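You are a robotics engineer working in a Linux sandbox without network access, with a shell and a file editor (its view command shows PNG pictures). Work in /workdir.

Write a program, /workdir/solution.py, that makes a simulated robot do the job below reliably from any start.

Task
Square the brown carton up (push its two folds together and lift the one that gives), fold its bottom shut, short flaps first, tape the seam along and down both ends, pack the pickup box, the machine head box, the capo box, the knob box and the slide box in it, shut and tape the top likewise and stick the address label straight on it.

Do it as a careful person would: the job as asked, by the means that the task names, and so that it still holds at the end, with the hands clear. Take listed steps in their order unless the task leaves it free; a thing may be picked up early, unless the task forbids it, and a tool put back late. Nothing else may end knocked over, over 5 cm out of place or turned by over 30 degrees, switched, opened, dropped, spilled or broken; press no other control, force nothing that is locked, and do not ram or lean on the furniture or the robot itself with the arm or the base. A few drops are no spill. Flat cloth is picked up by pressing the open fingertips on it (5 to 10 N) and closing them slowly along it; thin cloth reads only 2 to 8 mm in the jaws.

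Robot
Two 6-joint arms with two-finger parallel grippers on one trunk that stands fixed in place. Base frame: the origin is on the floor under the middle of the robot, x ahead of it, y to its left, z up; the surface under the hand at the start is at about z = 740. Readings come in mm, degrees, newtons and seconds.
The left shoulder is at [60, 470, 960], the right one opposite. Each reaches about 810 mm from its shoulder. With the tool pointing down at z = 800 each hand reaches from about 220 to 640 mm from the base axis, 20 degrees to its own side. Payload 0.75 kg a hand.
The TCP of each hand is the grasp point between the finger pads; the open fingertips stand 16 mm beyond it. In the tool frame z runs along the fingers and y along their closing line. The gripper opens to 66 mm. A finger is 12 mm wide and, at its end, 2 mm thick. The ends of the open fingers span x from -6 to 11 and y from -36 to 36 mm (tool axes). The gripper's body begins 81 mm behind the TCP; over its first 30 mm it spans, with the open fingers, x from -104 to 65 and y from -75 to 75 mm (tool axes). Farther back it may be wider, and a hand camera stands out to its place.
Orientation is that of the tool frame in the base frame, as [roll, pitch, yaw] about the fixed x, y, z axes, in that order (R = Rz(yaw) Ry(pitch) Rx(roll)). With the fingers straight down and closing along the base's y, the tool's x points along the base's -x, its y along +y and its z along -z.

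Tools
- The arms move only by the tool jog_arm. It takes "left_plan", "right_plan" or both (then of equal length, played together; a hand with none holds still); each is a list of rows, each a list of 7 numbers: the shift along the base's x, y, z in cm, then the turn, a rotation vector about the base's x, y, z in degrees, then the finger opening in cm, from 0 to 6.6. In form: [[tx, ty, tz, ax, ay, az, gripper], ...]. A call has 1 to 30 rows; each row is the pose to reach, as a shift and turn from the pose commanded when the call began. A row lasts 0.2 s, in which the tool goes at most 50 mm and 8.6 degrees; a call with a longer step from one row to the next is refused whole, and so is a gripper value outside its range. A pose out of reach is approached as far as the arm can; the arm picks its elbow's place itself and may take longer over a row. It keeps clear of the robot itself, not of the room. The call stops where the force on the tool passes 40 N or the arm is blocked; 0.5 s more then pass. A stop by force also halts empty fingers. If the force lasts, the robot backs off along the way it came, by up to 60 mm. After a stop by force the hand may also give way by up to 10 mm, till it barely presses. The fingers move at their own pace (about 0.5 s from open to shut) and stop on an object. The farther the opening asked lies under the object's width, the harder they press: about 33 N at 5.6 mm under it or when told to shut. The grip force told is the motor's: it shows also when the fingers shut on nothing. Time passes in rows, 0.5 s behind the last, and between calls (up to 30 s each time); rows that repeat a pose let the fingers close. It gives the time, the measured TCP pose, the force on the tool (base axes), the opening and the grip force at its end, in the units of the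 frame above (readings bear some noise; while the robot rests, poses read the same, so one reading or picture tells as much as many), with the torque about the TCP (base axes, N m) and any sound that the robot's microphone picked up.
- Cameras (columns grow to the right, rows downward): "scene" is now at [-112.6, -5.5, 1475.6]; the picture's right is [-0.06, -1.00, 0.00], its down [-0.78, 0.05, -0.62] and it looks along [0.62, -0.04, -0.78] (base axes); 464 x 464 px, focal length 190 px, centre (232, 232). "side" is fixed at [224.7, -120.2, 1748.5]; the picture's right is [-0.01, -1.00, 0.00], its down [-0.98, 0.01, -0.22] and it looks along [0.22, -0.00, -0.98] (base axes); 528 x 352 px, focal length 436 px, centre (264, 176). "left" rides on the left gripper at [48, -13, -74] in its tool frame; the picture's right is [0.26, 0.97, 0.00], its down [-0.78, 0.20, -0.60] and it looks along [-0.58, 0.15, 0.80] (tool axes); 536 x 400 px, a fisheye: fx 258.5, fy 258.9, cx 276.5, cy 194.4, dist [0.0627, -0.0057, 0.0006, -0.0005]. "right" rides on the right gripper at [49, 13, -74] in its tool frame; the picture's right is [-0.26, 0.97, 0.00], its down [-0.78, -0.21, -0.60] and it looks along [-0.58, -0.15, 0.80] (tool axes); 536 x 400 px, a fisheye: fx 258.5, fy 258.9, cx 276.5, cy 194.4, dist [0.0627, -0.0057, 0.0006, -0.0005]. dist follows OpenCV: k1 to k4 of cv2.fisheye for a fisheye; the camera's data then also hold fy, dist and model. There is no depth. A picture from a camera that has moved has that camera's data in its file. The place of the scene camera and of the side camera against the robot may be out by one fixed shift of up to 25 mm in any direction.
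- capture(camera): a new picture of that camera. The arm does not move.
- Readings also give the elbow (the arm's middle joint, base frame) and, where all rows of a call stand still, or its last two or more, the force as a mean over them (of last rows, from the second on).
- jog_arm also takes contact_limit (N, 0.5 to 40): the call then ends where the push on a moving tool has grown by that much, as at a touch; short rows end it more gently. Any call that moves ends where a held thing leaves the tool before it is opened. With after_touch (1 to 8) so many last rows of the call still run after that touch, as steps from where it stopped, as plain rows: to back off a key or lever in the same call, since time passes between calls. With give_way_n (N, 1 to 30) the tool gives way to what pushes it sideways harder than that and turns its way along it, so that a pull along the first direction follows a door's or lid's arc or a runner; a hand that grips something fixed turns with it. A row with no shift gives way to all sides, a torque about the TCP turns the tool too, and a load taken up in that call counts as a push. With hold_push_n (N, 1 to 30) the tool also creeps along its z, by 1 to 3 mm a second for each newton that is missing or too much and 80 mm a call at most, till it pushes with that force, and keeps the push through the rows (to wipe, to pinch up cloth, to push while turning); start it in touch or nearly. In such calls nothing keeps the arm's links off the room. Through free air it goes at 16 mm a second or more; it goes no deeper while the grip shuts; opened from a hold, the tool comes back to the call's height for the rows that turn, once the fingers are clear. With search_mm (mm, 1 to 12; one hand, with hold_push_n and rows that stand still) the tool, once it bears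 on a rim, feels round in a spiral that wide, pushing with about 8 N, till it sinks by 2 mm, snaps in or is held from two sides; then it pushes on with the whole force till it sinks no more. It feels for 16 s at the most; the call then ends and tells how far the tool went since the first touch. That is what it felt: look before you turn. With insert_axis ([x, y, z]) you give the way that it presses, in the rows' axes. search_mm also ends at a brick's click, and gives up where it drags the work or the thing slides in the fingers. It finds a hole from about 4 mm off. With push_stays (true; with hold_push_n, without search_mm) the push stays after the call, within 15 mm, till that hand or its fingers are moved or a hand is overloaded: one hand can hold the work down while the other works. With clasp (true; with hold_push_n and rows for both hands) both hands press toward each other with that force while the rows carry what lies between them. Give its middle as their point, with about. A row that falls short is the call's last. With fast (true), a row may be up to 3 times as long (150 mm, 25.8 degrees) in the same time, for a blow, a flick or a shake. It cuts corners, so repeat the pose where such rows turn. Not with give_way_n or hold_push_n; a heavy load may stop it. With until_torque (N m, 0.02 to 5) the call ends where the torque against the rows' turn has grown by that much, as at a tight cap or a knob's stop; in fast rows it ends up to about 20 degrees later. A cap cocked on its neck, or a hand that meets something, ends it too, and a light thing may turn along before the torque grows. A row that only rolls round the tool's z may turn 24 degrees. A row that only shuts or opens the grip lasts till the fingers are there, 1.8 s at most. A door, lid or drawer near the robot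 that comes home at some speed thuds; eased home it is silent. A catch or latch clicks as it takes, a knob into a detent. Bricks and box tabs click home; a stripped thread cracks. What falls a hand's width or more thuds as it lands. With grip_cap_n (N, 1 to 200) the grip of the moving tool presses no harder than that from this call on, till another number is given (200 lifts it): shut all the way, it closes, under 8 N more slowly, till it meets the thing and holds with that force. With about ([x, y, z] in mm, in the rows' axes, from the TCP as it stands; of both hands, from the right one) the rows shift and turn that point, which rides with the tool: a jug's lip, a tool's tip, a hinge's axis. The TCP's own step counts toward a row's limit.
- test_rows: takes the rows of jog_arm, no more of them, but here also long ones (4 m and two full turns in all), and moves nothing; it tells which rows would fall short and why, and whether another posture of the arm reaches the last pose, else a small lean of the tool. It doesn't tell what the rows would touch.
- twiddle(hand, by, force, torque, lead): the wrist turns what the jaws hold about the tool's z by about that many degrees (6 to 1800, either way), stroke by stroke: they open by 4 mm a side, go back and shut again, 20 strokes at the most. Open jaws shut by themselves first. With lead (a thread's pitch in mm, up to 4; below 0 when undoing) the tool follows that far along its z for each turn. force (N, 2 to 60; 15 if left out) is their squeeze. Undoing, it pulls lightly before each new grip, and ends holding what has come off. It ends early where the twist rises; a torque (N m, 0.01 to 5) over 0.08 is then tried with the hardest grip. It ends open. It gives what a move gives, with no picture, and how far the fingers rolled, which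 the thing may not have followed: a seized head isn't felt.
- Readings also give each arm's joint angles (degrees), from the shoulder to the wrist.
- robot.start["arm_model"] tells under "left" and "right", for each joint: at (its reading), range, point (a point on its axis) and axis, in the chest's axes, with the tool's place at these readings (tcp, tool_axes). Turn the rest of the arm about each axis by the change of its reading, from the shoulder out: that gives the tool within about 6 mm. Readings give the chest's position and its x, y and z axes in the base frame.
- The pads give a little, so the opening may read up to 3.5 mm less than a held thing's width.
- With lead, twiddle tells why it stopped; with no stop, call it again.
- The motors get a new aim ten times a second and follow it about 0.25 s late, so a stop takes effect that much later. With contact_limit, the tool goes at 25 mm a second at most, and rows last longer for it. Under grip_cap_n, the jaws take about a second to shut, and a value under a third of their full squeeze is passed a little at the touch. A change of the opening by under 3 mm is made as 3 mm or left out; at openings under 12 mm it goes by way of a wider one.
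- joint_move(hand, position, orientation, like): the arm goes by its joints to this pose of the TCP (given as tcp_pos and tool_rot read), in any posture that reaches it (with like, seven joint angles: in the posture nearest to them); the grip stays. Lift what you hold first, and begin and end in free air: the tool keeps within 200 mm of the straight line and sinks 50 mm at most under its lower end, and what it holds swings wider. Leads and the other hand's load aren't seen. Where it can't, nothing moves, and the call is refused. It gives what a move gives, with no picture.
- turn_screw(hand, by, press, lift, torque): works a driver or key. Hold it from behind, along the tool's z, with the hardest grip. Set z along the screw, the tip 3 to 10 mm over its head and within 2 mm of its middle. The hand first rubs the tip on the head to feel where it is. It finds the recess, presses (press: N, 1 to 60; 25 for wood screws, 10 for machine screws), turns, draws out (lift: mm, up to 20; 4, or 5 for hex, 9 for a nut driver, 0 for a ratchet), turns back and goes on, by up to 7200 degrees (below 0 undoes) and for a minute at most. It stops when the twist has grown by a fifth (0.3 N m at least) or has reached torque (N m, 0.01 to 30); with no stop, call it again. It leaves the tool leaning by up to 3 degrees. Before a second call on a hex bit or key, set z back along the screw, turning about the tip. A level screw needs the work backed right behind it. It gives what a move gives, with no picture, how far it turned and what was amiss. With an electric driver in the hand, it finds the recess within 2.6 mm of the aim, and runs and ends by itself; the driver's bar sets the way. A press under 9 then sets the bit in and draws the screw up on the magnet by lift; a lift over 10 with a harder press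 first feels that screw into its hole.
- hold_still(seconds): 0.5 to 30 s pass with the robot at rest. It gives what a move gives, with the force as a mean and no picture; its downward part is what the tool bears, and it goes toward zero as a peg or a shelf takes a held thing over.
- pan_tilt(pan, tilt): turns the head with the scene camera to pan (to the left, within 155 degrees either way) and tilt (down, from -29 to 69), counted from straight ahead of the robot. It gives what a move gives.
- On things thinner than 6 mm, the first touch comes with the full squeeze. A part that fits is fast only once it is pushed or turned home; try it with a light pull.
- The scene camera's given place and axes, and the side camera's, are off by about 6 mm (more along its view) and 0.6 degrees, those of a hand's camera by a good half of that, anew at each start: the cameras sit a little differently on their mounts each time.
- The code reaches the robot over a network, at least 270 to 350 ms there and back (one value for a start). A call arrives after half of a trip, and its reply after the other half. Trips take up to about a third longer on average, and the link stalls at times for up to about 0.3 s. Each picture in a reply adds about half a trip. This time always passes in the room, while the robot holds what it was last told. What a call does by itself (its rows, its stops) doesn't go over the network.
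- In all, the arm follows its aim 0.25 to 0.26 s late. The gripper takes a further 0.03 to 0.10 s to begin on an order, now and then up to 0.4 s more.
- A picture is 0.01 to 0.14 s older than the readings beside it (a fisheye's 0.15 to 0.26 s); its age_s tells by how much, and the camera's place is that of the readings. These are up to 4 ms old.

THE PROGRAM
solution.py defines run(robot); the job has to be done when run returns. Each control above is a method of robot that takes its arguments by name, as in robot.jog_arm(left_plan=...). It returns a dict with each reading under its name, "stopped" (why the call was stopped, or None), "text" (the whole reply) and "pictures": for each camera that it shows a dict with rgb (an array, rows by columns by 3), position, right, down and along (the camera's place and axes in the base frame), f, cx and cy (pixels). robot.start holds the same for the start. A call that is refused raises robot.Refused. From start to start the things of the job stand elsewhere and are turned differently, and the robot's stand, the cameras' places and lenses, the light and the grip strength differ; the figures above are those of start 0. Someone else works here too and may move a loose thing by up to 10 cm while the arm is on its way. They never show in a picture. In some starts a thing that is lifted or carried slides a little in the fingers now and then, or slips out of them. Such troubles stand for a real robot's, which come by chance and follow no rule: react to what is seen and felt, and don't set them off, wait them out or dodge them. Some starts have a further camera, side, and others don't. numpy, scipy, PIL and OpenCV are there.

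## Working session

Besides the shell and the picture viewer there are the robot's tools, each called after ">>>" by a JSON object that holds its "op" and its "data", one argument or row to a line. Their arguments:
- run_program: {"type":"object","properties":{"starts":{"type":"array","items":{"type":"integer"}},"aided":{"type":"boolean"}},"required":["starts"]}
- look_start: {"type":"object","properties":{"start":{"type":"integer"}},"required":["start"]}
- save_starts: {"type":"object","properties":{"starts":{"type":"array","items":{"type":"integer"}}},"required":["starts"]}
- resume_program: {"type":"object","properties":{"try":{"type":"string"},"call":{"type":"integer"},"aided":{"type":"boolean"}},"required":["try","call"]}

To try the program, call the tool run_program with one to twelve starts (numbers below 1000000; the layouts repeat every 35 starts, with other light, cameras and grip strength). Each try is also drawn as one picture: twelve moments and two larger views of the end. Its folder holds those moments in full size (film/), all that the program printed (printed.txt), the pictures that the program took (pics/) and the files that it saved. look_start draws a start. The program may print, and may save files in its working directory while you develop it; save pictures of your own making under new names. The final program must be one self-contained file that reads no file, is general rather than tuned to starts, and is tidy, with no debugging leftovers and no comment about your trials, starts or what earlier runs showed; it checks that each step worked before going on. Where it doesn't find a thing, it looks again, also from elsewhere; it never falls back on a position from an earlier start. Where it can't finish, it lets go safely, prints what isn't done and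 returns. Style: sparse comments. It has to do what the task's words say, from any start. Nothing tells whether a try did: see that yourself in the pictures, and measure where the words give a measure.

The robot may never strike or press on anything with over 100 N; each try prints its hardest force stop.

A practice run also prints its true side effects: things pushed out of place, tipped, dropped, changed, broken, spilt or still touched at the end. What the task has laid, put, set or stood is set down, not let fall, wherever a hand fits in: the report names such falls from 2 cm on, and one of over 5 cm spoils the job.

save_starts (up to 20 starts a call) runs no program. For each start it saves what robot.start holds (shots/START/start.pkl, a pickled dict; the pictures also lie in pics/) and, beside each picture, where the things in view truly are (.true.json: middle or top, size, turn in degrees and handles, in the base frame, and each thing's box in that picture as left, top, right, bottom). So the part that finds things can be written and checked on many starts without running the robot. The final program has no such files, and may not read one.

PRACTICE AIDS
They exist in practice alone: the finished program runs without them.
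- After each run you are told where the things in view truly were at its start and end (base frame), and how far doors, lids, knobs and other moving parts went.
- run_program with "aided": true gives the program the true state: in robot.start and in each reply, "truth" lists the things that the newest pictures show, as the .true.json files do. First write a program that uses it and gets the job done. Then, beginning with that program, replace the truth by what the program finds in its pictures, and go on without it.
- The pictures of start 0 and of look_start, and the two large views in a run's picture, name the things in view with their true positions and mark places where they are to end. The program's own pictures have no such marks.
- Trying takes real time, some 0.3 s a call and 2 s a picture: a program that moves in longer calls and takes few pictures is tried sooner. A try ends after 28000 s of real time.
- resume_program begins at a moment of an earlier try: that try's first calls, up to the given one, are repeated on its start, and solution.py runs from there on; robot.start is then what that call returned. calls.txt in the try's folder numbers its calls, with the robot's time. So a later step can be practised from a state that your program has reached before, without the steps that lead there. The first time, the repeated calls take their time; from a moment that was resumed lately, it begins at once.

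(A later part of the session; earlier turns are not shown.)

```bash
cd /workdir/dev; cat eyes.py
```

```text
# ---------------------------------------------------------------- finding the things

CARTON_VOTES, FINGER_VOTES = votes([BROWN], (BARE, PALE)), votes([DARK, HIDDEN], range(DARK))
LABEL_VOTES, GUN_VOTES = votes([PALE], (BARE, DARK, BROWN, ORANGE)), votes([RED, ORANGE])
BOX_KINDS = dict(zip(BOXES, (DARK, RED, BLUE, YELLOW, GREEN)))
# The looks of things: their parts as (faces, votes).
FLAT = [(Carton(Pose((-WIDE, 0, 0)), skew=2).skin(), CARTON_VOTES)]
GUN = [(np.vstack([drum(ROLL, 53.6, 49), cuboid((129, 20, 30)) + V(-90, -18, -1)]), GUN_VOTES)]
STICKER = [(cuboid(LABEL)[:1], LABEL_VOTES)]
DISPENSER = STICKER + [(cuboid(FEEDER) + V(26, 0, -FEEDER[2] / 2), votes([DARK]))]
FINGERTIP = np.array([(-1.5, 0, 16), (8.7, 0.2, 16), (14.8, 15.5, -16), (-12.2, 2.7, -16)])
GRID = np.dstack(np.meshgrid(np.arange(150.0, 900, 5), np.arange(-950.0, 700, 5), [0.0], indexing="ij"))
CAMERAS = ("scene", "side", "left", "right")
# How far the cameras' mounts, and the arms' joints and feet, may be off.
ERRORS = np.r_[[12, 12, 12, .5, .5, .5] * 2, [1.5, 1.5, 1.5, .25, .25, .25] * 2, [.8, .8, .8, 2.5, 2.5, 2.5, 4, 4, 4] * 2]


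def slid(pose, x):
    return pose @ place(x[0], x[1], 0, x[2])


def posed(pose, parts):
    return [(pose @ faces, vote) for faces, vote in parts]


def box_looks(name, size, behind=(BARE,)):
    return [(cuboid(size), votes([BOX_KINDS[name]], behind))]


def both_fingers(points, opening):
    return np.array([(points + EY * opening / 2) * V(1, side, 1) for side in (1, -1)])


def cells(points):
    return (points[..., 1::-1] - GRID[0, 0, 1::-1]) / 5


def charted(chart, points):
    return sample(chart.astype(np.uint8), cells(points)) > 0


def patch(points):
    """The convex part of the map that some points span."""
    return cv2.fillPoly(np.zeros(GRID.shape[:2], np.uint8), [cv2.convexHull(np.round(cells(points)).astype(np.int32))], 1) > 0


def tally(views, vote, z):
    """A map of the table: the mean vote of the views on each point at a height."""
    total, count = 0.0, 0.5
    for view in views:
        kind = sample(view.kind + 1, view.project(GRID + EZ * z))
        total = total + np.r_[0, vote][kind]
        count = count + ((kind > 0) & (kind != HIDDEN + 1))
    return total / count


def empty(views, points):
    """Which points some view looks through to the bare table."""
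    bare = lambda view: cv2.erode((view.kind == BARE).astype(np.uint8), np.ones((3, 3)))
    return sum(sample(bare(view), view.project(points)) for view in views) > len(views) // 12


def peaks(chart, size, among):
    """The places on a map that stand out as blobs of a size, the clearest first."""
    chart = ndimage.gaussian_filter(chart, size / 25) - ndimage.gaussian_filter(np.maximum(chart, 0), size / 7)
    tops = among & (chart == ndimage.maximum_filter(chart, int(size / 8)))
    return GRID[tops][np.argsort(-chart[tops])]


class Match:
    """Where a thing was found, and how much of its outline the pictures bear out and belie."""

    def __init__(self, thing, met, missed):
        self.thing, self.met, self.missed = thing, met, missed
        self.score, self.share = met - missed, met / (met + missed + 1)


def best(matches):
    return max(matches, key=lambda match: match.score, default=Match(None, 0, 0))


def locate(parts, guesses, views, reaches=(16, 9, 5, 3, 3)):
    """The best match of a thing that rests on something, from some first guesses."""
    def match(guess, reaches):
        x, met, missed = fit(lambda x: posed(slid(guess, x), parts), V(25, 25, 15), views, reaches)
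        return Match(slid(guess, x), met, missed)
    if len(guesses) > 1:
        cover = lambda guess: sum(view.cover(*part) for view in views for part in posed(guess, parts))
        guesses = sorted(guesses, key=cover, reverse=True)[:max(2, len(guesses) // 3)]
        guesses = [best(match(guess, reaches[:-1]) for guess in guesses).thing]
    return match(guesses[0], reaches)


def in_hand(parts, tool, hold, views):
    """How a held thing has settled between the fingers: the tool in its frame."""
    moved = lambda x: hold @ Pose(x[:3], turn(x[3:])).inv()
    x, met, missed = fit(lambda x: posed(tool @ moved(x).inv(), parts), V(8, 1, 8, 1.5, 8, 1.5), views, (16, 9, 5, 3, 3))
    return Match(moved(x), met, missed)


def varied(carton, x):
    return Carton(slid(carton.frame, x), carton.standing, np.clip(carton.skew + x[3], 1, 130), carton.flaps + x[4:], carton.floored)


def leeway(carton):
    """How far the carton's place, skew and flaps may differ from what is expected."""
    return V(20, 20, 8, 1e-3 if carton.floored else 5, *[12 if carton.skew > 60 else 1e-3] * 4)


def match_carton(carton, views):
    x, met, missed = fit(lambda x: [(varied(carton, x).skin(), CARTON_VOTES)], leeway(carton), views, (16, 10, 6, 4, 3, 3))
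    return Match(varied(carton, x), met, missed)


def brown_covered(carton, views):
    skin = carton.skin()
    return sum(view.cover(skin, CARTON_VOTES) / (np.count_nonzero(view.kind == BROWN) + 3000) for view in views)


def grope_for_carton(carton, views):
    """A first guess at a carton that is far from what was expected."""
    merit = lambda x: brown_covered(varied(carton, x), views) - np.abs(x).sum() / 5000
    x, steps = np.zeros(8), np.diag([30, 30, 8, 12, 15, 15, 15, 15])
    for span in (4, 4, 3, 2):
        for k in range(8):
            if leeway(varied(carton, x))[k] > 1:
                tries = [x + steps[k] * n for n in range(-2 * span, 2 * span + 1) if k > 2 or abs(n) <= span]
                x = max((y for y in tries if np.all(np.abs(carton.flaps + y[4:] - 30) < 75)), key=merit, default=x)
        steps = steps * 0.7
    return varied(carton, x)


class Eyes:
    def __init__(self, rig):
        self.rig, self.room, self.arms = rig, rig.room, {arm.name: arm for arm in rig.arms}
        pictures = rig.robot.start["pictures"]
        self.tints = {name: table_tint(picture["rgb"]) for name, picture in pictures.items()}
        self.fixed = [name for name in CAMERAS[:2] if name in pictures]
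        self.lens = {name: arm.raw.inv() @ V(*pictures[name]["position"]) for name, arm in self.arms.items()}
        self.mounts, self.errors = {name: Pose() for name in CAMERAS}, np.zeros(len(ERRORS))
        self.nominal = dict(self.mounts)
        self.boxes, self.sizes = {}, dict(BOXES)
        self.carton = self.last_seen = self.label = self.gun = self.top = self.free = None
        self.aside = np.zeros(3)

    # -- cameras

    def see(self, *names):
        views = []
        for name in names or (*self.fixed, *self.arms):
            view = View(name, self.rig.robot.capture(camera=name)["pictures"][name], self.tints[name])
            fingers, arm = (), self.arms.get(name)
            if arm:
                view.q, view.opening, view.tool = arm.q_now, arm.width, arm.raw
                fingers = arm.now @ both_fingers(FINGER, arm.width)
            self.seat(view)
            view.hide(np.vstack([other.balls(other.q_now)[:11 if other is arm else None] for other in self.rig.arms]), fingers)
            if self.top is not None:
                self.hide_floor(view)
            views.append(view)
        return views

    def hide_floor(self, view):
        ground = view.ground()
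        view.kind[(view.kind == BROWN) & (ground[..., 0] < 420) & ~charted(self.top, ground)] = HIDDEN

    def seat(self, view):
        view.pose = view.given @ self.mounts[view.name]
        if view.name in self.arms:
            arm = self.arms[view.name]
            view.pose = arm.true(view.q) @ arm.fk(view.q).inv() @ view.pose

    def facing(self, arm, eye, target, roll):
        """The tool pose that puts a hand's camera at a point, with the target clear of the fingers."""
        sight = Pose(self.lens[arm.name], axes(V(-0.3, 0.08 * arm.side, 0.95), x=EX))
        return Pose(eye, axes(target - eye, x=-EZ) @ Rz(roll)) @ sight.inv()

    def aim(self, arm, target, eyes):
        rolls = (0, 30, -30, 60, -60, 90, -90, 135, -135, 180)
        self.rig.begin(arm, [[[self.facing(arm, eye, target, roll)]] for eye in eyes for roll in rolls], 66)

    def stand_back(self, *arms):
        for arm in arms or self.rig.arms:
            eye = (V(340, 240, 1090) if arm.side > 0 else V(330, -560, 1130)) + self.aside
            if np.linalg.norm(arm.aim @ self.lens[arm.name] - eye) > 45 or arm.grip < 66:
                self.aim(arm, WORK.p + EZ * 90, [eye, eye + V(-30, 30 * arm.side, 20)])

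    def lost(self, name):
        """The next look will be from elsewhere."""
        self.aside = Rz(self.rig.dice.uniform(0, 360)) @ V(70, 0, 0)
        return Mishap(f"the {name} isn't to be seen")

    # -- the survey

    def survey(self):
        """Find the things, the errors of the arms and cameras, and the free room."""
        self.room.update(low=(Pose((500, 0, 760)), (600, 2000, 200)), tall=(Pose((850, 0, 870)), (440, 2000, 280)))
        self.stand_back()
        for _ in range(3):
            views = self.see()
            self.find_table(views[:len(self.fixed)])
            flat = self.search(FLAT, TABLE, 260, views[:len(self.fixed)], range(-120, 60, 30), reaches=(12, 8, 5, 3)).thing
            for arm in self.rig.arms:
                far = V(470, 170, TABLE) if arm.side > 0 else V(520, -560, TABLE)
                near, between, last = (flat.p + (far - flat.p) * share for share in (0.1, 0.5, 0.9))
                views += self.tour(arm, [near, between if arm.side > 0 else (flat.p + V(450, 100, TABLE)) / 2, last])
                self.stand_back(arm)
            if self.take_stock(views, flat):
                del self.room["low"], self.room["tall"]
                return
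        raise Trouble("not all things of the job are to be seen")

    def tour(self, arm, targets):
        """Pictures from a hand in many postures."""
        low, high = (V(200, -40, 990), V(500, 380, 1130)) if arm.side > 0 else (V(200, -620, 990), V(520, -60, 1130))
        other, dice, views = self.rig.other(arm), self.rig.dice, []
        for _ in range(400):
            eye, target = dice.uniform(low, high), targets[len(views) % len(targets)]
            if len(views) < 9 and np.linalg.norm(eye - target) < 480:
                pose = self.facing(arm, eye, target, 100 * len(views) + dice.uniform(-40, 40))
                cost, _, path = self.rig.choose(arm, [[[pose]]], (), other.balls(other.q))
                if cost < 8:
                    self.rig.travel(arm, path[0], 66)
                    views += self.see(arm.name)
        return views

    def find_table(self, views):
        bare = ndimage.binary_opening(tally(views, votes([BARE], ()), TABLE) > 0.3, iterations=2)
        patches = ndimage.label(bare)[0]
        large = bare & (np.bincount(patches.ravel())[patches] > 300)
        if not large.any():
            raise Trouble("the table isn't to be seen")
        self.top = patch(GRID[large])

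    def search(self, parts, z, size, views, yaws, anchor=np.zeros(3), among=True, count=1, reaches=(16, 9, 5, 3, 3)):
        """Look for a thing all over the table. Its first part has a blob of some size at the anchor."""
        spots = peaks(tally(views, parts[0][1], z + anchor[2]), size, self.top & among)[:count]
        return best(locate(parts, [place(*spot[:2], z, yaw) @ Pose(-anchor * V(1, 1, 0)) for yaw in yaws], views, reaches)
                    for spot in spots)

    def find_mount(self, views):
        """Where a hand's camera sits against its fingertips."""
        views = [copy(view) for view in views]

        def model(x):
            for view in views:
                view.pose = view.tool.inv() @ view.given @ Pose(x[:3], turn(x[3:]))
            return [(both_fingers(FINGERTIP, views[0].opening), FINGER_VOTES)]
        x = fit(model, V(5, 5, 5, .15, .15, .15), views, (9, 5, 3, 2, 1))[0]
        return Pose(x[:3], turn(x[3:]))

    def calibrate(self, views, things, reaches):
        """Fit the errors of the cameras and arms together with the places of some things, each a (pose, parts)."""
        def model(x):
            for name, k in zip(CAMERAS, range(0, 24, 6)):
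                self.mounts[name] = self.nominal[name] @ Pose(x[k:k + 3], turn(x[k + 3:k + 6]))
            for arm, k in zip(self.rig.arms, (24, 33)):
                arm.offset, arm.shift = x[k:k + 6], x[k + 6:k + 9]
            for view in views:
                self.seat(view)
            return sum((posed(slid(pose, x[42 + 3 * k:]), parts) for k, (pose, parts) in enumerate(things)), [])
        x, met, missed = fit(model, np.r_[ERRORS, [20, 20, 5] * len(things)], views, reaches,
                             np.r_[self.errors, [0, 0, 0] * len(things)])
        self.errors = x[:42]
        return Match([slid(thing[0], x[42 + 3 * k:]) for k, thing in enumerate(things)], met, missed)

    def take_stock(self, views, flat):
        for name in self.arms:
            self.nominal[name] = self.find_mount([view for view in views if view.name == name][::2])
        for attempt in range(6):
            self.errors = ERRORS * self.rig.dice.normal(size=len(ERRORS)) * min(attempt, 0.8)
            match = self.calibrate(views, [(flat, FLAT)], (70, 50, 35, 20, 12, 8, 4))
            if match.share > 0.87:
                break
        else:
            return False
        flat, = match.thing
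        self.find_table(views)
        self.carton = self.last_seen = Carton(flat @ Pose((-WIDE, 0, 0)), skew=2)
        self.expect()
        found = [self.search_gun(views), self.search_label(views)]
        if min(match.share for match in found) < 0.5:
            return False
        self.put_gun(found[0].thing)
        self.put_label(found[1].thing)
        found += [self.search_box(name, BOXES[name], views) for name in BOXES]
        if min(match.share for match in found) < 0.5:
            return False
        looks = [FLAT, GUN, STICKER] + [box_looks(name, size) for name, size in BOXES.items()]
        whole = self.calibrate(views, list(zip([flat] + [match.thing for match in found], looks)), (10, 5, 3, 3))
        flat, gun, label, *boxes = whole.thing
        self.expect(frame=flat @ Pose((-WIDE, 0, 0)))
        self.put_gun(gun)
        self.put_label(label)
        for name, box in zip(BOXES, boxes):
            self.put_box(name, box)
        log('stock', round(whole.share, 2), [(round(m.met), round(m.missed)) for m in found])
        if whole.share > 0.75:
            self.map_clutter(views)
        return whole.share > 0.75

    def map_clutter(self, views):
        """All that isn't seen to be empty, and is none of the job's things, is to be kept off."""
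        top = ndimage.binary_erosion(self.top, iterations=3)
        self.free = top & (empty(views, GRID + EZ * TABLE) | self.under(("carton", "gun", "feeder", *BOXES), 24))
        solid, points = ndimage.binary_opening(top & ~self.free)[::2, ::2], [np.zeros((1, 3))]
        for height in range(5, 280, 10):
            level = GRID[::2, ::2] + EZ * (TABLE + height)
            solid = solid & ~empty(views, level)
            points.append(level[ndimage.binary_opening(solid, np.ones((2, 2)))])
        self.room.clutter = cKDTree(np.vstack(points))

    def under(self, names, margin):
        """The part of the map that some of the room's blocks stand on."""
        return np.any([np.all(np.abs(pose.inv() @ GRID)[..., :2] < np.divide(size, 2)[:2] + margin, axis=2)
                       for name, (pose, size) in self.room.items() if name.startswith(names)], axis=0)

    def besides(self, *names):
        return ~self.under(names, 5) & (ndimage.binary_erosion(self.top, iterations=3) if self.free is None else self.free)

    # -- the gun and the label

    def put_gun(self, gun):
        self.gun = gun
        self.room.update({"gun": (gun @ Pose(ROLL), (108, 108, 58)), "gun handle": (gun @ Pose((0, -35, 0)), (310, 58, 40))})

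    def search_gun(self, views):
        return self.search(GUN, TABLE + 29, 110, views, range(0, 360, 30), ROLL + EZ * 20, self.besides("feeder"), 3)

    def look_at_gun(self):
        views = self.see(*self.fixed, "right")
        match = locate(GUN, [self.gun], views)
        if match.share < 0.7:
            match = best([match, self.search_gun(views)])
        check('gun', match)
        if match.share < 0.55:
            raise self.lost("tape gun")
        self.put_gun(match.thing)
        return self.gun

    def gun_in_hand(self, arm, hold):
        match = in_hand(GUN, arm.now, hold, self.see())
        check('gun', Match(arm.now @ match.thing.inv(), match.met, match.missed), hold.gap(match.thing))
        return match.thing if match.share > 0.5 else hold

    def put_label(self, label):
        self.label = label
        self.room["feeder"] = (label @ Pose((14, 0, -37)), (142, 120, 76))

    def search_label(self, views):
        match = self.search(DISPENSER, TABLE + FEEDER[2], 90, views, range(-90, 91, 30), among=self.besides("gun"), count=6)
        return locate(STICKER, [match.thing], views, (5, 3, 3)) if match.thing else match

    def look_at_label(self):
        views = self.see()
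        match = locate(STICKER, [self.label], views)
        if match.share < 0.6:
            match = best([match, self.search_label(views)])
        check('label', match)
        if match.share < 0.5:
            raise self.lost("label")
        self.put_label(match.thing)
        return self.label

    def label_on_feeder(self):
        match = locate(STICKER, [self.label], self.see(), (5, 3, 3))
        check('label', match, 0)
        return match.share > 0.6 and match.met > 15

    def label_on_carton(self, spot):
        match = locate(STICKER, [spot], self.see())
        check('label', match, (spot.inv() @ match.thing).p, (spot.inv() @ match.thing).yaw)
        return match.share > 0.5

    # -- the boxes

    def put_box(self, name, box):
        self.boxes[name] = place(*box.p[:2], TABLE + self.sizes[name][2] / 2, box.yaw)
        self.room[name] = (self.boxes[name], self.sizes[name])

    def search_box(self, name, size, views):
        return self.search(box_looks(name, size), TABLE + size[2] / 2, BOXES[name][0], views, range(0, 180, 30), EZ * size[2] / 4,
                           self.besides("feeder", "gun"), 20 if BOX_KINDS[name] == DARK else 3)

    def find_box(self, name, views):
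        """False where a box is neither where it was nor elsewhere on the table, on any of its sides."""
        size = self.sizes[name]
        match = locate(box_looks(name, size), [self.boxes[name]], views)
        if match.missed > 0.4 * match.met + 3:
            for order in ([0, 1, 2], [0, 2, 1], [1, 2, 0]):
                other = self.search_box(name, BOXES[name][order], views)
                if other.share > 0.6 and other.score > max(4, 1.15 * match.score):
                    match, size = other, BOXES[name][order]
        check(name, match, size)
        if match.share > 0.55 and match.met > 4:
            self.sizes[name] = size
            self.put_box(name, match.thing)
        return match.share > 0.55 or match.missed < 3

    def look_at_boxes(self, views=None):
        views = views or self.see()
        for name in list(self.boxes):
            if not self.find_box(name, views) and not self.hunt(name):
                raise self.lost(name)

    def hunt(self, name):
        """Look for a box from both sides of the place where it was."""
        target = self.boxes[name].p
        self.stand_back()
        views = self.see()
        for arm in self.rig.arms:
            eyes = [target + unit(arm.shoulder - target) * V(far, far, 0) + EZ * 330 for far in (100, 180, 260, 340)]
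            with suppress(Mishap):
                self.aim(arm, target, eyes)
                views += self.see(arm.name)
            self.stand_back(arm)
        return self.find_box(name, views)

    def look_at_box(self, name, arm):
        return self.boxes[name] if self.find_box(name, self.see(*self.fixed, arm.name)) else None

    def box_in_hand(self, name, arm, hold):
        match = in_hand(box_looks(name, self.sizes[name], (BARE, BROWN)), arm.now, hold, self.see(*self.fixed, arm.name))
        check(name, Match(arm.now @ match.thing.inv(), match.met, match.missed), hold.gap(match.thing))
        return match.thing if match.share > 0.7 and match.met > 12 else hold

    # -- the carton

    def expect(self, **state):
        self.carton = Carton(**{**vars(self.carton), **state})
        self.room["carton"] = self.carton.block()

    def look_at_carton(self, views=None):
        views = views or self.see()
        match = match_carton(self.carton, views)
        for guess in (self.carton, self.last_seen):
            if match.share < 0.9:
                other = match_carton(grope_for_carton(guess, views), views)
                gain = brown_covered(other.thing, views) - brown_covered(match.thing, views)
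                log('    alt', round(gain, 3), round(other.share, 2), round(match.share, 2))
                match = other if gain > 0.015 and other.share > match.share - 0.03 else match
        check('carton', match, views)
        if match.share < 0.6:
            raise self.lost("carton")
        self.carton = self.last_seen = match.thing
        self.expect()
        return self.carton

    def seam_taped(self):
        """Whether the flaps lie shut, and tape shows along the seam and on both end walls."""
        views = self.see()
        carton = self.look_at_carton(views)
        strips = [(EZ, [(x + dx, y, 2) for dx in range(-20, 21, 5) for y in (-12, 12)]) for x in (-95, -45, 0, 45, 95)]
        strips += [(EX * end, [(end * (LONG + 2), y, z) for y in range(-14, 15, 4) for z in (-12, -17, -22)]) for end in (1, -1)]

        def shown(normal, points):
            points = carton.frame @ np.array(points, float)
            return max((np.mean(sample(view.kind, view.project(points[None])) == ORANGE) for view in views
                        if unit(view.pose.p - points[0]) @ carton.frame.R @ normal > 0.25), default=1)
        shares = [shown(*strip) for strip in strips]
        log('TAPE', np.round(shares, 2).tolist(), carton.flaps)
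        return carton.flaps[2:].min() > 75
```

```bash
cd /workdir/runs; grep -E "in the way|relocate|rake|MISH|TROUBLE|see (machine|knob)" 074_start3/printed.txt | cut -c1-200 | head -30; echo; grep -hE "^drag[01]" 07*/printed.txt | cut -c1-130 | head -24; ls /tmp/dry | head -50 | tr '\n' ' '; cat /workdir/dev/da.sh
```

```text
TROUBLE 1 the boxes are in the carton's way

0 0.out 1 1.out 10 10.out 11 11.out 12 12.out 13 13.out 14 14.out 15 15.out 16 16.out 17 17.out 18 18.out 19 19.out 2 2.out 20 20.out 21 21.out 22 22.out 23 23.out 24 24.out 25 25.out 26 26.out 27 27.out 28 28.out 29 29.out 3 3.out 30 30.out #!/bin/bash
# dry-run many layouts, two at a time
cd /workdir/dev; export OMP_NUM_THREADS=1 OPENBLAS_NUM_THREADS=1
echo ${@:-$(seq 0 34)} | tr ' ' '\n' | xargs -P2 -I{} sh -c 'python3 dry.py {} > /tmp/dry/{}.out 2>&1; echo {} $(grep -c relocate /tmp/dry/{}/log.txt) $(grep "^site" /tmp/dry/{}/log.txt | sed "s/site \(.\)[a-z]*/\1/; s/740\. *//; s/\.[0-9]*//g") $(grep "trying again" /tmp/dry/{}.out | sort | uniq -c | cut -c1-90) $(tail -1 /tmp/dry/{}.out | sed "s/<run_path>.//" | cut -c1-100)'
```

```bash
cd /workdir/runs; ls 074_start3; grep -E "in the way|relocate|rake|MISH|TROUBLE|see (machine|knob)" 074_start3/log.txt | cut -c1-170 | head -24; echo; grep -hE "^drag[01]" 07*/log.txt 06*/log.txt | cut -c1-100 | head -24; grep -c "^rake" /tmp/dry/*/log.txt | grep -v ":0" | tr '\n' ' '
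```

```text
calls.txt
ck_1.pkl
film
film.png
log.txt
looks.pkl
pics
printed.txt
solution.py
  see machine head box #60 50/0 [428.8 100.4 756. ] 89 err[ 3.8 -0.6  0. ] 0.1 [96. 52. 32.]
  see knob box #60 39/0 [349.7 159.2 754. ] 93 err[ 3.7 -0.8  0. ] -1.0 [56. 40. 28.]
in the way ['machine head box', 'pickup box', 'capo box', 'slide box'] [('capo box', array([ 353.7, -109.8,  753. ]), 60), ('slide box', array([ 466.9, -110.4,  756. ]), 
relocate machine head box left [428.8 100.4 756. ] [375. 265. 756.] 0.0
  see machine head box #64 96/0 [429.3 100.6 756. ] 88 err[ 4.3 -0.4  0. ] -0.5 [96. 52. 32.]
  see machine head box #69 55/0 [443.6  50.3 756. ] 86 err[3.6 0.3 0. ] -0.5 [96. 52. 32.]
  see machine head box #74 79/0 [443.9  50.5 756. ] 85 err[3.9 0.5 0. ] -0.7 [96. 52. 32.]
  see knob box #74 72/0 [350. 160. 754.] 94 err[4. 0. 0.] 0.2 [56. 40. 28.]
in the way ['machine head box', 'pickup box', 'capo box', 'slide box'] [('machine head box', array([443.9,  50.5, 756. ]), 85), ('capo box', array([ 354.4, -109.2,  753. 
relocate pickup box left [336.1  24.7 759. ] [375. 265. 759.] 0.0
  see machine head box #101 71/0 [443.3  50.2 756. ] 86 err[3.3 0.2 0. ] -0.5 [96. 52. 32.]
  see knob box #101 79/0 [349.9 159.3 754. ] 94 err[ 3.9 -0.7  0. ] 0.2 [56. 40. 28.]
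in the way ['machine head box', 'capo box', 'slide box'] [('machine head box', array([443.3,  50.2, 756. ]), 86), ('capo box', array([ 354.2, -109.4,  753. ]), 60), ('sli
relocate capo box right [ 354.2 -109.4  753. ] [330.  25. 753.] 90.0
  see machine head box #127 50/0 [443.9  50.  756. ] 86 err[3.9 0.  0. ] -0.1 [96. 52. 32.]
  see knob box #127 63/0 [350.2 159.5 754. ] 94 err[ 4.2 -0.5  0. ] -0.0 [56. 40. 28.]
in the way ['machine head box', 'capo box', 'slide box'] [('machine head box', array([443.9,  50. , 756. ]), 86), ('slide box', array([ 466.4, -110.5,  756. ]), 167)]
relocate capo box left [328.  23. 753.] [360. 340. 753.] 29.999999999999996
  see machine head box #153 50/0 [443.6  49.7 756. ] 86 err[ 3.6 -0.3  0. ] -0.3 [96. 52. 32.]
  see knob box #153 38/0 [350.  159.7 754. ] 94 err[ 4.  -0.3  0. ] -0.4 [56. 40. 28.]
in the way ['machine head box', 'slide box'] [('machine head box', array([443.6,  49.7, 756. ]), 86), ('slide box', array([ 466.8, -110.6,  756. ]), 168)]
relocate slide box right [ 466.8 -110.6  756. ] [330.  25. 756.] 90.0
  see machine head box #179 57/0 [444.1  50.  756. ] 85 err[4.1 0.  0. ] -0.6 [96. 52. 32.]
  see knob box #179 62/0 [350.3 159.3 754. ] 94 err[ 4.3 -0.7  0. ] -0.4 [56. 40. 28.]

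drag0 #203 l e[-1.1  0.4 -1.2] F[-0.4  0.4  0.6] w40 r e[-1.4 -1.9 -0.6] F[-0.7  1.5  2.2] w40  | C[
drag1 #204 l e[ 3.   0.2 11.1] F[-13.5  -3.2  10.7] w40 r e[-1.2  1.4 11.8] F[  2.5 -11.3  28.1] w40
drag0 #212 l e[-0.5 -2.2 -1.4] F[1.5 1.2 1.2] w40 r e[-1.3 -1.2 -0.2] F[-0.2  0.8  2.9] w40  | C[433
drag1 #213 l e[ 1.6 -1.6  9.6] F[-14.1  -5.1  11.3] w40 r e[-1.   3.2 13.7] F[  2.5 -10.5  25.1] w40
drag0 #206 r e[-0.2 -1.3  0.5] F[-0.5  1.5  2.6] w40  | C[428, -295, 742] yaw-90 tilt0 bbf=0 btf=0 f
drag1 #207 r e[-1.3  3.1 14. ] F[  2.6 -12.7  30.4] w40  | C[432, -293, 742] yaw-89 tilt0 bbf=0 btf=
drag0 #181 l e[-0.2 -2.6 -1.6] F[1.8 0.9 1.4] w40 r e[-0.5 -0.3 -3.2] F[-0.7  0.6  1.4] w40  | C[433
drag1 #182 l e[ 4.5 -0.8 10.4] F[-8.2 -2.8 11.5] w40 r e[ 0.4  4.8 13.1] F[  2.6 -11.5  30.3] w40  |
drag0 #337 r e[ 0.3 -2.2  0.6] F[-0.1  0.9  2. ] w40  | C[410, -330, 742] yaw-90 tilt0 bbf=0 btf=0 f
drag0 #347 r e[-0.1 -3.3 -0.5] F[-0.5  0.8  2.5] w40  | C[413, -330, 742] yaw-90 tilt0 bbf=0 btf=0 f
drag1 #348 r e[-0.5  0.6 12.9] F[  1.4 -14.9  34.7] w40  | C[417, -329, 742] yaw-90 tilt0 bbf=0 btf=
drag0 #359 l e[ 0.6 -1.   1. ] F[-6.2 -1.3  2.2] w40 r e[-1.3 -1.7  1.5] F[0.9 0.9 1.5] w40  | C[347
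drag0 #373 l e[ 2.9 -2.1  0.4] F[-6.9 -1.6  2. ] w40 r e[-0.2 -0.5  0.6] F[0.3 1.6 1.3] w40  | C[347
drag0 #387 l e[ 2.1 -0.7  0.6] F[-6.2 -1.3  1.6] w40 r e[-0.8 -0.4 -0.7] F[-0.1  0.5  1.6] w40  | C[
drag0 #401 l e[ 1.9 -1.1  1.4] F[-6.3 -2.5  1.5] w40 r e[-0.5 -2.1  1. ] F[0.1 0.7 2.3] w40  | C[346
drag0 #415 l e[ 0.9 -0.4  1.2] F[-5.1 -1.1  1.8] w40 r e[ 0.7 -0.5 -0.7] F[0.3 1.2 2.5] w40  | C[346
drag0 t117 l e[-1.  -1.7 -5.4] F[ 0.8 -0.2  1.4] w40 r e[-1.1 -0.1 -4.5] F[-0.8  1.4  1.6] w40  | bb
drag1 t119 l e[ 4.3  0.2 13. ] F[-18.1  -4.4  17.8] w40 r e[ 0.7  5.1 13.9] F[  4.9 -12.1  26.2] w40
drag0 t223 l e[-1.1 -2.4 -4.6] F[-0.4  0.5  1.6] w40 r e[-1.2 -0.3 -1.9] F[ 0.  -0.9  2.1] w40  | C[
drag1 t225 l e[ 4.4 -1.1 13.2] F[-17.4  -2.   19.5] w40 r e[-0.   4.6 13.8] F[  4.1 -13.7  33.6] w40
/tmp/dry/0/log.txt:1 /tmp/dry/10/log.txt:1 /tmp/dry/12/log.txt:2 /tmp/dry/13/log.txt:1 /tmp/dry/14/log.txt:2 /tmp/dry/15/log.txt:1 /tmp/dry/17/log.txt:1 /tmp/dry/18/log.txt:2 /tmp/dry/2/log.txt:4 /tmp/dry/20/log.txt:3 /tmp/dry/22/log.txt:2 /tmp/dry/24/log.txt:2 /tmp/dry/28/log.txt:4 /tmp/dry/31/log.txt:1 /tmp/dry/32/log.txt:2 /tmp/dry/33/log.txt:2 /tmp/dry/34/log.txt:2 /tmp/dry/7/log.txt:1 /tmp/dry/8/log.txt:1 /tmp/dry/9/log.txt:1 
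```

```bash
cd /workdir/runs; grep -E "relocate|^rake|MISH|TROUBLE|see (machine|knob)" 074_start3/log.txt | cut -c1-110 | sed -n 20,44p; echo; for i in 0 2 7 8 9 10 12 13 14 15 17 18 20 22 24 28 31 32 33 34; do echo $i $(grep -E "^rake [a-z ]* box" /tmp/dry/$i/log.txt | sed 's/rake //' | tr '\n' ';'); done; grep -hE "^rake #" */log.txt | cut -c1-80
```

```text
relocate slide box left [329.   24.4 756. ] [435. 190. 756.] 150.0
  see machine head box #208 67/1 [443.1  49.8 756. ] 86 err[ 3.1 -0.2  0. ] -0.3 [96. 52. 32.]
  see knob box #208 60/0 [349.5 159.7 754. ] 94 err[ 3.5 -0.3  0. ] -0.4 [56. 40. 28.]
rake machine head box left 0 False
  see machine head box #212 61/0 [443.3  50.5 756. ] 86 err[3.3 0.5 0. ] -0.2 [96. 52. 32.]
rake #218 l e[ 4.5  2.7 10.4] F[-6.3 -6.8 12.4] w0  | C[428, -295, 742] yaw-90 tilt0 bbf=0 fbf=0 ftf=0 lbf=0 l
  see machine head box #223 87/1 [408.8  98.3 756. ] 100 err[ 3.8 -0.7  0. ] 0.3 [96. 52. 32.]
  see knob box #223 22/0 [350.3 159.5 754. ] 92 err[ 4.3 -0.5  0. ] -2.2 [56. 40. 28.]
rake pickup box left 0 False
rake #231 l e[-0.5  2.4  7.8] F[-4.2 -4.7 15. ] w0  | C[428, -295, 742] yaw-90 tilt0 bbf=0 btf=0 fbf=0 lbf=0 l
  see machine head box #236 79/0 [373.1 141.8 756. ] 109 err[ 4.1 -0.2  0. ] 0.4 [96. 52. 32.]
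  see knob box #236 18/0 [315.8 169.5 754. ] 97 err[ 5.8 -0.5  0. ] -1.8 [56. 40. 28.]
rake pickup box left 0 False
rake #244 l e[1.6 1.6 8.4] F[-3.8 -5.8 18.5] w0  | C[428, -295, 742] yaw-90 tilt0 bbf=0 btf=0 fbf=0 lbf=0 lw=2
  see machine head box #249 67/0 [331.4 185.1 756. ] 109 err[5.4 0.1 0. ] -0.1 [96. 52. 32.]
  see knob box #249 8/12 [305.6 177.7 754. ] 104 err[23.6  3.7  0. ] -5.4 [56. 40. 28.]
  see knob box #262 10/24 [308.4 179.9 754. ] 104 [56. 40. 28.]
MISHAP the knob box isn't to be seen
  see machine head box #266 31/0 [330.  185.4 756. ] 110 err[4.  0.4 0. ] 1.2 [96. 52. 32.]
  see knob box #266 5/8 [308.3 179.7 754. ] 100 err[26.3  5.7  0. ] -8.5 [56. 40. 28.]
  see knob box #278 9/32 [312.4 181.1 754. ] 105 [56. 40. 28.]
MISHAP the knob box isn't to be seen
  see machine head box #282 34/0 [330.1 185.2 756. ] 110 err[4.1 0.2 0. ] 1.4 [96. 52. 32.]
  see knob box #282 5/11 [303.3 178.2 754. ] 99 err[21.3  4.2  0. ] -10.5 [56. 40. 28.]
  see knob box #292 12/25 [305.5 178.4 754. ] 103 [56. 40. 28.]

0 slide box right 0 True;
2 knob box left 0 False;knob box left 30 True;
7 capo box right 0 True;
8 slide box left 30 True;
9 slide box right 0 True;
10 slide box right 0 True;
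12 slide box left 0 True;slide box left 0 True;
13 slide box right 0 True;
14 slide box left 30 True;slide box left 30 True;
15 slide box right 0 True;
17 knob box right 0 True;
18 capo box right 0 True;
20 slide box right 0 True;slide box right 0 True;slide box right 0 True;
22 slide box left 30 False;slide box left 30 False;
24 slide box left 30 True;
28 slide box left 0 False;slide box left -30 True;
31 slide box right 0 True;
32 slide box right 0 False;slide box right 0 True;
33 slide box left 0 False;slide box left 0 True;
34 machine head box right 0 True;
rake #166 l e[3.2 3.7 9.2] F[-4.5 -4.2  6.5] w0  | bbf=0 btf=0 fbf=0 ftf=0 lbf=0
rake #250 r e[1.2 1.  1.6] F[-3.6  7.6 -3. ] w0  | btf=0 fbf=0 ftf=0 lbf=0 ltf=0
rake #218 l e[ 4.5  2.7 10.4] F[-6.3 -6.8 12.4] w0  | C[428, -295, 742] yaw-90 t
rake #231 l e[-0.5  2.4  7.8] F[-4.2 -4.7 15. ] w0  | C[428, -295, 742] yaw-90 t
rake #244 l e[1.6 1.6 8.4] F[-3.8 -5.8 18.5] w0  | C[428, -295, 742] yaw-90 tilt
```

```bash
cd /workdir/dev; cat aid.py | cut -c1-220 | head -70; cat dry.py | cut -c1-220
```

```text
import pickle
np.set_printoptions(precision=1,suppress=True,linewidth=200)
def truth(r): return {t['name']:t for t in r.get('truth',[])}
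def cstate(r):
    T=truth(r); s=''
    c=T.get('brown carton')
    if c: s+=f"C{[int(x) for x in c['centre']]} yaw{c['yaw']:.0f} tilt{c['tilt']} "
    for n,t in sorted(T.items()):
        if 'now' in t and 'carton' in n: s+=''.join(w[0] for w in n.split()[2:])+f"={t['now']:g} "
    return s
def log(*a):
    with open('log.txt','a') as f: print(*a,file=f)
def show(rig,tag,*arms):
    log(f"{tag} t{rig.reply['clock']:.0f}",*[f"{a.name[0]}{a.now.p} e{a.now.p-a.aim.p} F{a.force} w{a.width}" for a in arms],'|',cstate(rig.reply), *[l for l in rig.reply['text'].split('\n') if 'sound' in l or 'heard' in
def snap(rig,*cams):
    for c in cams: r=rig.robot.capture(camera=c)
    return r
def goto(rig,goals,grip=None):
    for a,p in goals.items():
        q=a.ik(p,a.q)
        if q is None: raise Trouble(f'{a.name} no ik {p.p}')
        rig.travel(a,q,grip)
CAMT={'left':Pose(V(48,-13,-74),axes(V(-0.58,0.15,0.80),x=V(0.26,0.97,0))),'right':Pose(V(49,13,-74),axes(V(-0.58,-0.15,0.80),x=V(-0.26,0.97,0)))}
def look(h,target,along,dist,up):
    return Pose(target-unit(along)*dist,axes(along,y=np.asarray(up,float)))@CAMT[h].inv()
import io, base64
class Counted:
    T={}; last=0; R=None
    def __init__(s,robot,n=0): s._r=robot; s.n=n; s.start=robot.start; s.Refused=robot.Refused
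    def __getattr__(s,k):
        f=getattr(s._r,k)
        def g(**kw):
            s.n+=1; Counted.last=s.n; r=f(**kw)
            if k!='capture': Counted.T={}; Counted.R={q:v for q,v in r.items() if q.startswith(('left','right'))}
            else:
                Counted.T.update(truth(r))
                with open('looks.pkl','ab') as o: pickle.dump((s.n,kw['camera'],Counted.R,r.get('truth')),o)
            return r
        return g
def checkpoint(name,obj,robot):
    class P(pickle.Pickler):
        def persistent_id(s,o):
            if o is robot: return 'robot'
            if isinstance(o,type) and globals().get(o.__name__) is o and o.__module__==Pose.__module__: return o.__name__
            if isinstance(o,np.ndarray) and o.dtype==np.uint8 and o.size>200000: return 'none'
    with open(f'ck_{name}.pkl','wb') as f:
        pickle.dump(robot.n,f); P(f).dump(obj)
    log('CHECKPOINT',name,robot.n)
def restore(robot):
    class U(pickle.Unpickler):
        def persistent_load(s,k): return robot if k=='robot' else None if k=='none' else globals()[k]
    f=io.BytesIO(base64.b64decode(CKPT)); robot.n=pickle.load(f)
    o=U(f).load(); rig=getattr(o,'rig',o)
    return o
def cal20(rig):
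    L,R=rig.arms
    L.offset,L.shift=V(0.31,0.33,-0.47,-1.32,-0.31,-1.17),V(-3.56,-1.61,-0.31)
    R.offset,R.shift=V(0.95,-0.05,0.29,-3.31,1.71,2.29),V(6.71,3.86,0.81)
def view(arm,target,along,dist,zmin=800,avoid=()):
    """feasible pose whose camera sits at target-along*dist and looks roughly at target"""
    best=None
    for extra in (0,40,80,120,160,220):
      for roll in range(-180,180,20):
        for ax in (0,15,30,-15):
          for ay in (0,20,-20):
            P=look(arm.name,target,along,dist+extra,EZ if abs(unit(along)[2])<0.95 else EX)
            C=P@CAMT[arm.name]; C=C@Pose((0,0,0),Rz(roll)@Rx(-ax)@Ry(ay)); P=C@CAMT[arm.name].inv()
            pts=P@np.array([[0,36,16],[0,-36,16],[65,0,-62],[-104,0,-100],[-104,0,-150],[0,75,-81],[0,-75,-81],[0,0,-200.]])
            if pts[:,2].min()<zmin: continue
# dry run of solution.py against a kinematic mock: dry.py [start] 
import sys,os,pickle,json,runpy,numpy as np
from scipy.spatial.transform import Rotation
n=int(sys.argv[1]) if len(sys.argv)>1 else 20
D=f'/tmp/dry/{n}'; os.makedirs(D,exist_ok=True); os.chdir(D)
if os.path.exists('log.txt'): os.remove('log.txt')
M=runpy.run_path('/tmp/dry/solution.py'); G=M['run'].__globals__
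G['DRY']=True
start=pickle.load(open(f'/workdir/shots/{n}/start.pkl','rb'))
T={}
for c in start['pictures']:
    for t in json.load(open(f'/workdir/shots/{n}/pics/000_{c}.true.json'))['things']: T[t['name']]=t
g=pickle.load(open('/workdir/dev/guns.pkl','rb'))[n]; T['red tape gun']=dict(name='red tape gun',centre=g[0],yaw=g[1])
start['truth']=list(T.values())
class Refused(Exception): pass
class Mock:
    Refused=Refused
    def __init__(s):
        s.start=start; s.last=dict(start); s.arms={h:G['Arm'](h,start) for h in ('left','right')}
        if G.get('CKPT'):
            o=G['restore'](G['Counted'](s)); rig=getattr(o,'rig',o); s.arms={a.name:a for a in rig.arms}; s.last=dict(rig.reply); s.start=s.last
        for a in s.arms.values(): a.cargo=np.zeros((0,4)); a.offset=np.zeros(6); a.shift=np.zeros(3)
    def out(s):
        r=dict(s.last); r['stopped']=None; r['text']=''; r['pictures']={}; return r
    def set(s,a,pose,near):
        q=a.ik(pose,near)
        if q is None: q=near
        a.way=np.clip(a.way+(q-a.__dict__.get('qc',q))/0.15,-1,1); a.qc=q
        a.sent=pose; a.q=q; q=q-a.lead(q,a.way); p=a.fk(q)
        s.last[a.name+'_joint angles']=np.insert(q,2,0).tolist(); s.last[a.name+'_tcp_pos']=p.p.tolist(); s.last[a.name+'_tool_rot']=Rotation.from_matrix(p.R).as_euler('xyz',degrees=True).tolist()
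    def jog_arm(s,left_plan=None,right_plan=None,**kw):
        for h,plan in (('left',left_plan),('right',right_plan)):
            if plan is None: continue
            a=s.arms[h]; base=a.sent; prev=base; s.last['clock']+=0.2*len(plan)
            for r in plan:
                pose=G['Pose'](base.p+np.array(r[:3])*10,G['turn'](r[3:6])@base.R); d,an=prev.gap(pose)
                if (d>50 or an>8.6) and not kw.get('fast'): raise Refused(f'{h} step {d:.0f} {an:.1f}')
                prev=pose; s.set(a,pose,a.q)
            c=G['clearance'](*[b.balls(b.q) for b in s.arms.values()])
            if c<15: print('arms close',round(c),h,a.fk(a.q).p)
            s.last[h+'_gripper_width']=plan[-1][6]*10 or G.get('HELD',0)
        s.last['clock']+=0.9
        return s.out()
    def joint_move(s,hand,position,orientation,like=None):
        a=s.arms[hand]; s.set(a,G['Pose'](position,Rotation.from_euler('xyz',orientation,degrees=True).as_matrix()),np.array(like)[[0,1,3,4,5,6]] if like else a.q); return s.out()
    def hold_still(s,seconds): return s.out()
    def pan_tilt(s,**k): return s.out()
    def capture(s,camera): return {'pictures':{camera:start['pictures'][camera]},'truth':s.last['truth'],'text':'','stopped':None}
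m=Mock(); M['run'](m); print('dry ok, clock',round(m.last['clock']))
```

```bash
cd /workdir/runs; grep -E "relocate|^rake|in the way|see pickup" 074_start3/log.txt | cut -c1-250 | sed -n 1,34p | cut -c1-150
```

```text
  see pickup box #60 44/5 [335.  24. 759.] 144 err[ 3. -1.  0.] -0.2 [88. 52. 38.]
in the way ['machine head box', 'pickup box', 'capo box', 'slide box'] [('capo box', array([ 353.7, -109.8,  753. ]), 60), ('slide box', array([ 466.9
relocate machine head box left [428.8 100.4 756. ] [375. 265. 756.] 0.0
  see pickup box #74 71/23 [336.1  24.7 759. ] 144 err[ 4.1 -0.3  0. ] 0.1 [88. 52. 38.]
in the way ['machine head box', 'pickup box', 'capo box', 'slide box'] [('machine head box', array([443.9,  50.5, 756. ]), 85), ('capo box', array([ 3
relocate pickup box left [336.1  24.7 759. ] [375. 265. 759.] 0.0
  see pickup box #80 84/14 [336.6  25.4 759. ] 144 err[4.6 0.4 0. ] -0.3 [88. 52. 38.]
  see pickup box #84 83/15 [336.1  25.4 759. ] 144 err[4.1 0.4 0. ] -0.1 [88. 52. 38.]
  see pickup box #92 39/13 [372.  266.2 830.4] 1 err[5.  0.2 0.4] -0.3 [3.6 1. ]
  see pickup box #101 101/8 [376.6 264.4 759. ] 0 err[ 3.6 -0.6  0. ] 0.1 [88. 52. 38.]
in the way ['machine head box', 'capo box', 'slide box'] [('machine head box', array([443.3,  50.2, 756. ]), 86), ('capo box', array([ 354.2, -109.4, 
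relocate capo box right [ 354.2 -109.4  753. ] [330.  25. 753.] 90.0
  see pickup box #127 65/9 [377.4 264.  759. ] 0 err[ 4.4 -1.   0. ] 0.0 [88. 52. 38.]
in the way ['machine head box', 'capo box', 'slide box'] [('machine head box', array([443.9,  50. , 756. ]), 86), ('slide box', array([ 466.4, -110.5,
relocate capo box left [328.  23. 753.] [360. 340. 753.] 29.999999999999996
  see pickup box #153 60/15 [376.6 264.8 759. ] 0 err[ 3.6 -0.2  0. ] 0.2 [88. 52. 38.]
in the way ['machine head box', 'slide box'] [('machine head box', array([443.6,  49.7, 756. ]), 86), ('slide box', array([ 466.8, -110.6,  756. ]), 1
relocate slide box right [ 466.8 -110.6  756. ] [330.  25. 756.] 90.0
  see pickup box #179 49/12 [377.3 264.4 759. ] -0 err[ 4.3 -0.6  0. ] -0.3 [88. 52. 38.]
in the way ['machine head box', 'slide box'] [('machine head box', array([444.1,  50. , 756. ]), 85)]
relocate slide box left [329.   24.4 756. ] [435. 190. 756.] 150.0
  see pickup box #208 63/9 [376.5 264.1 759. ] 1 err[ 3.5 -0.9  0. ] 0.8 [88. 52. 38.]
in the way ['machine head box'] [('machine head box', array([443.1,  49.8, 756. ]), 86)]
rake machine head box left 0 False
rake #218 l e[ 4.5  2.7 10.4] F[-6.3 -6.8 12.4] w0  | C[428, -295, 742] yaw-90 tilt0 bbf=0 fbf=0 ftf=0 lbf=0 ltf=0 lw=2 
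  see pickup box #223 30/4 [404.8 100.  759. ] 105 err[  31.8 -165.     0. ] -74.6 [88. 52. 38.]
in the way ['pickup box', 'machine head box'] [('pickup box', array([404.8, 100. , 759. ]), 105), ('machine head box', array([408.8,  98.3, 756. ]), 1
rake pickup box left 0 False
  see pickup box #227 30/0 [405.4 100.  759. ] 101 err[  32.4 -165.     0. ] -78.8 [88. 52. 38.]
rake #231 l e[-0.5  2.4  7.8] F[-4.2 -4.7 15. ] w0  | C[428, -295, 742] yaw-90 tilt0 bbf=0 btf=0 fbf=0 lbf=0 ltf=0 lw=2 
  see pickup box #236 25/10 [363.5 141.3 759. ] 120 err[  -9.5 -123.7    0. ] -60.5 [88. 52. 38.]
in the way ['pickup box', 'machine head box'] [('pickup box', array([363.5, 141.3, 759. ]), 120), ('machine head box', array([373.1, 141.8, 756. ]), 1
rake pickup box left 0 False
  see pickup box #240 41/8 [364.3 141.1 759. ] 119 err[  -8.7 -123.9    0. ] -61.4 [88. 52. 38.]
```

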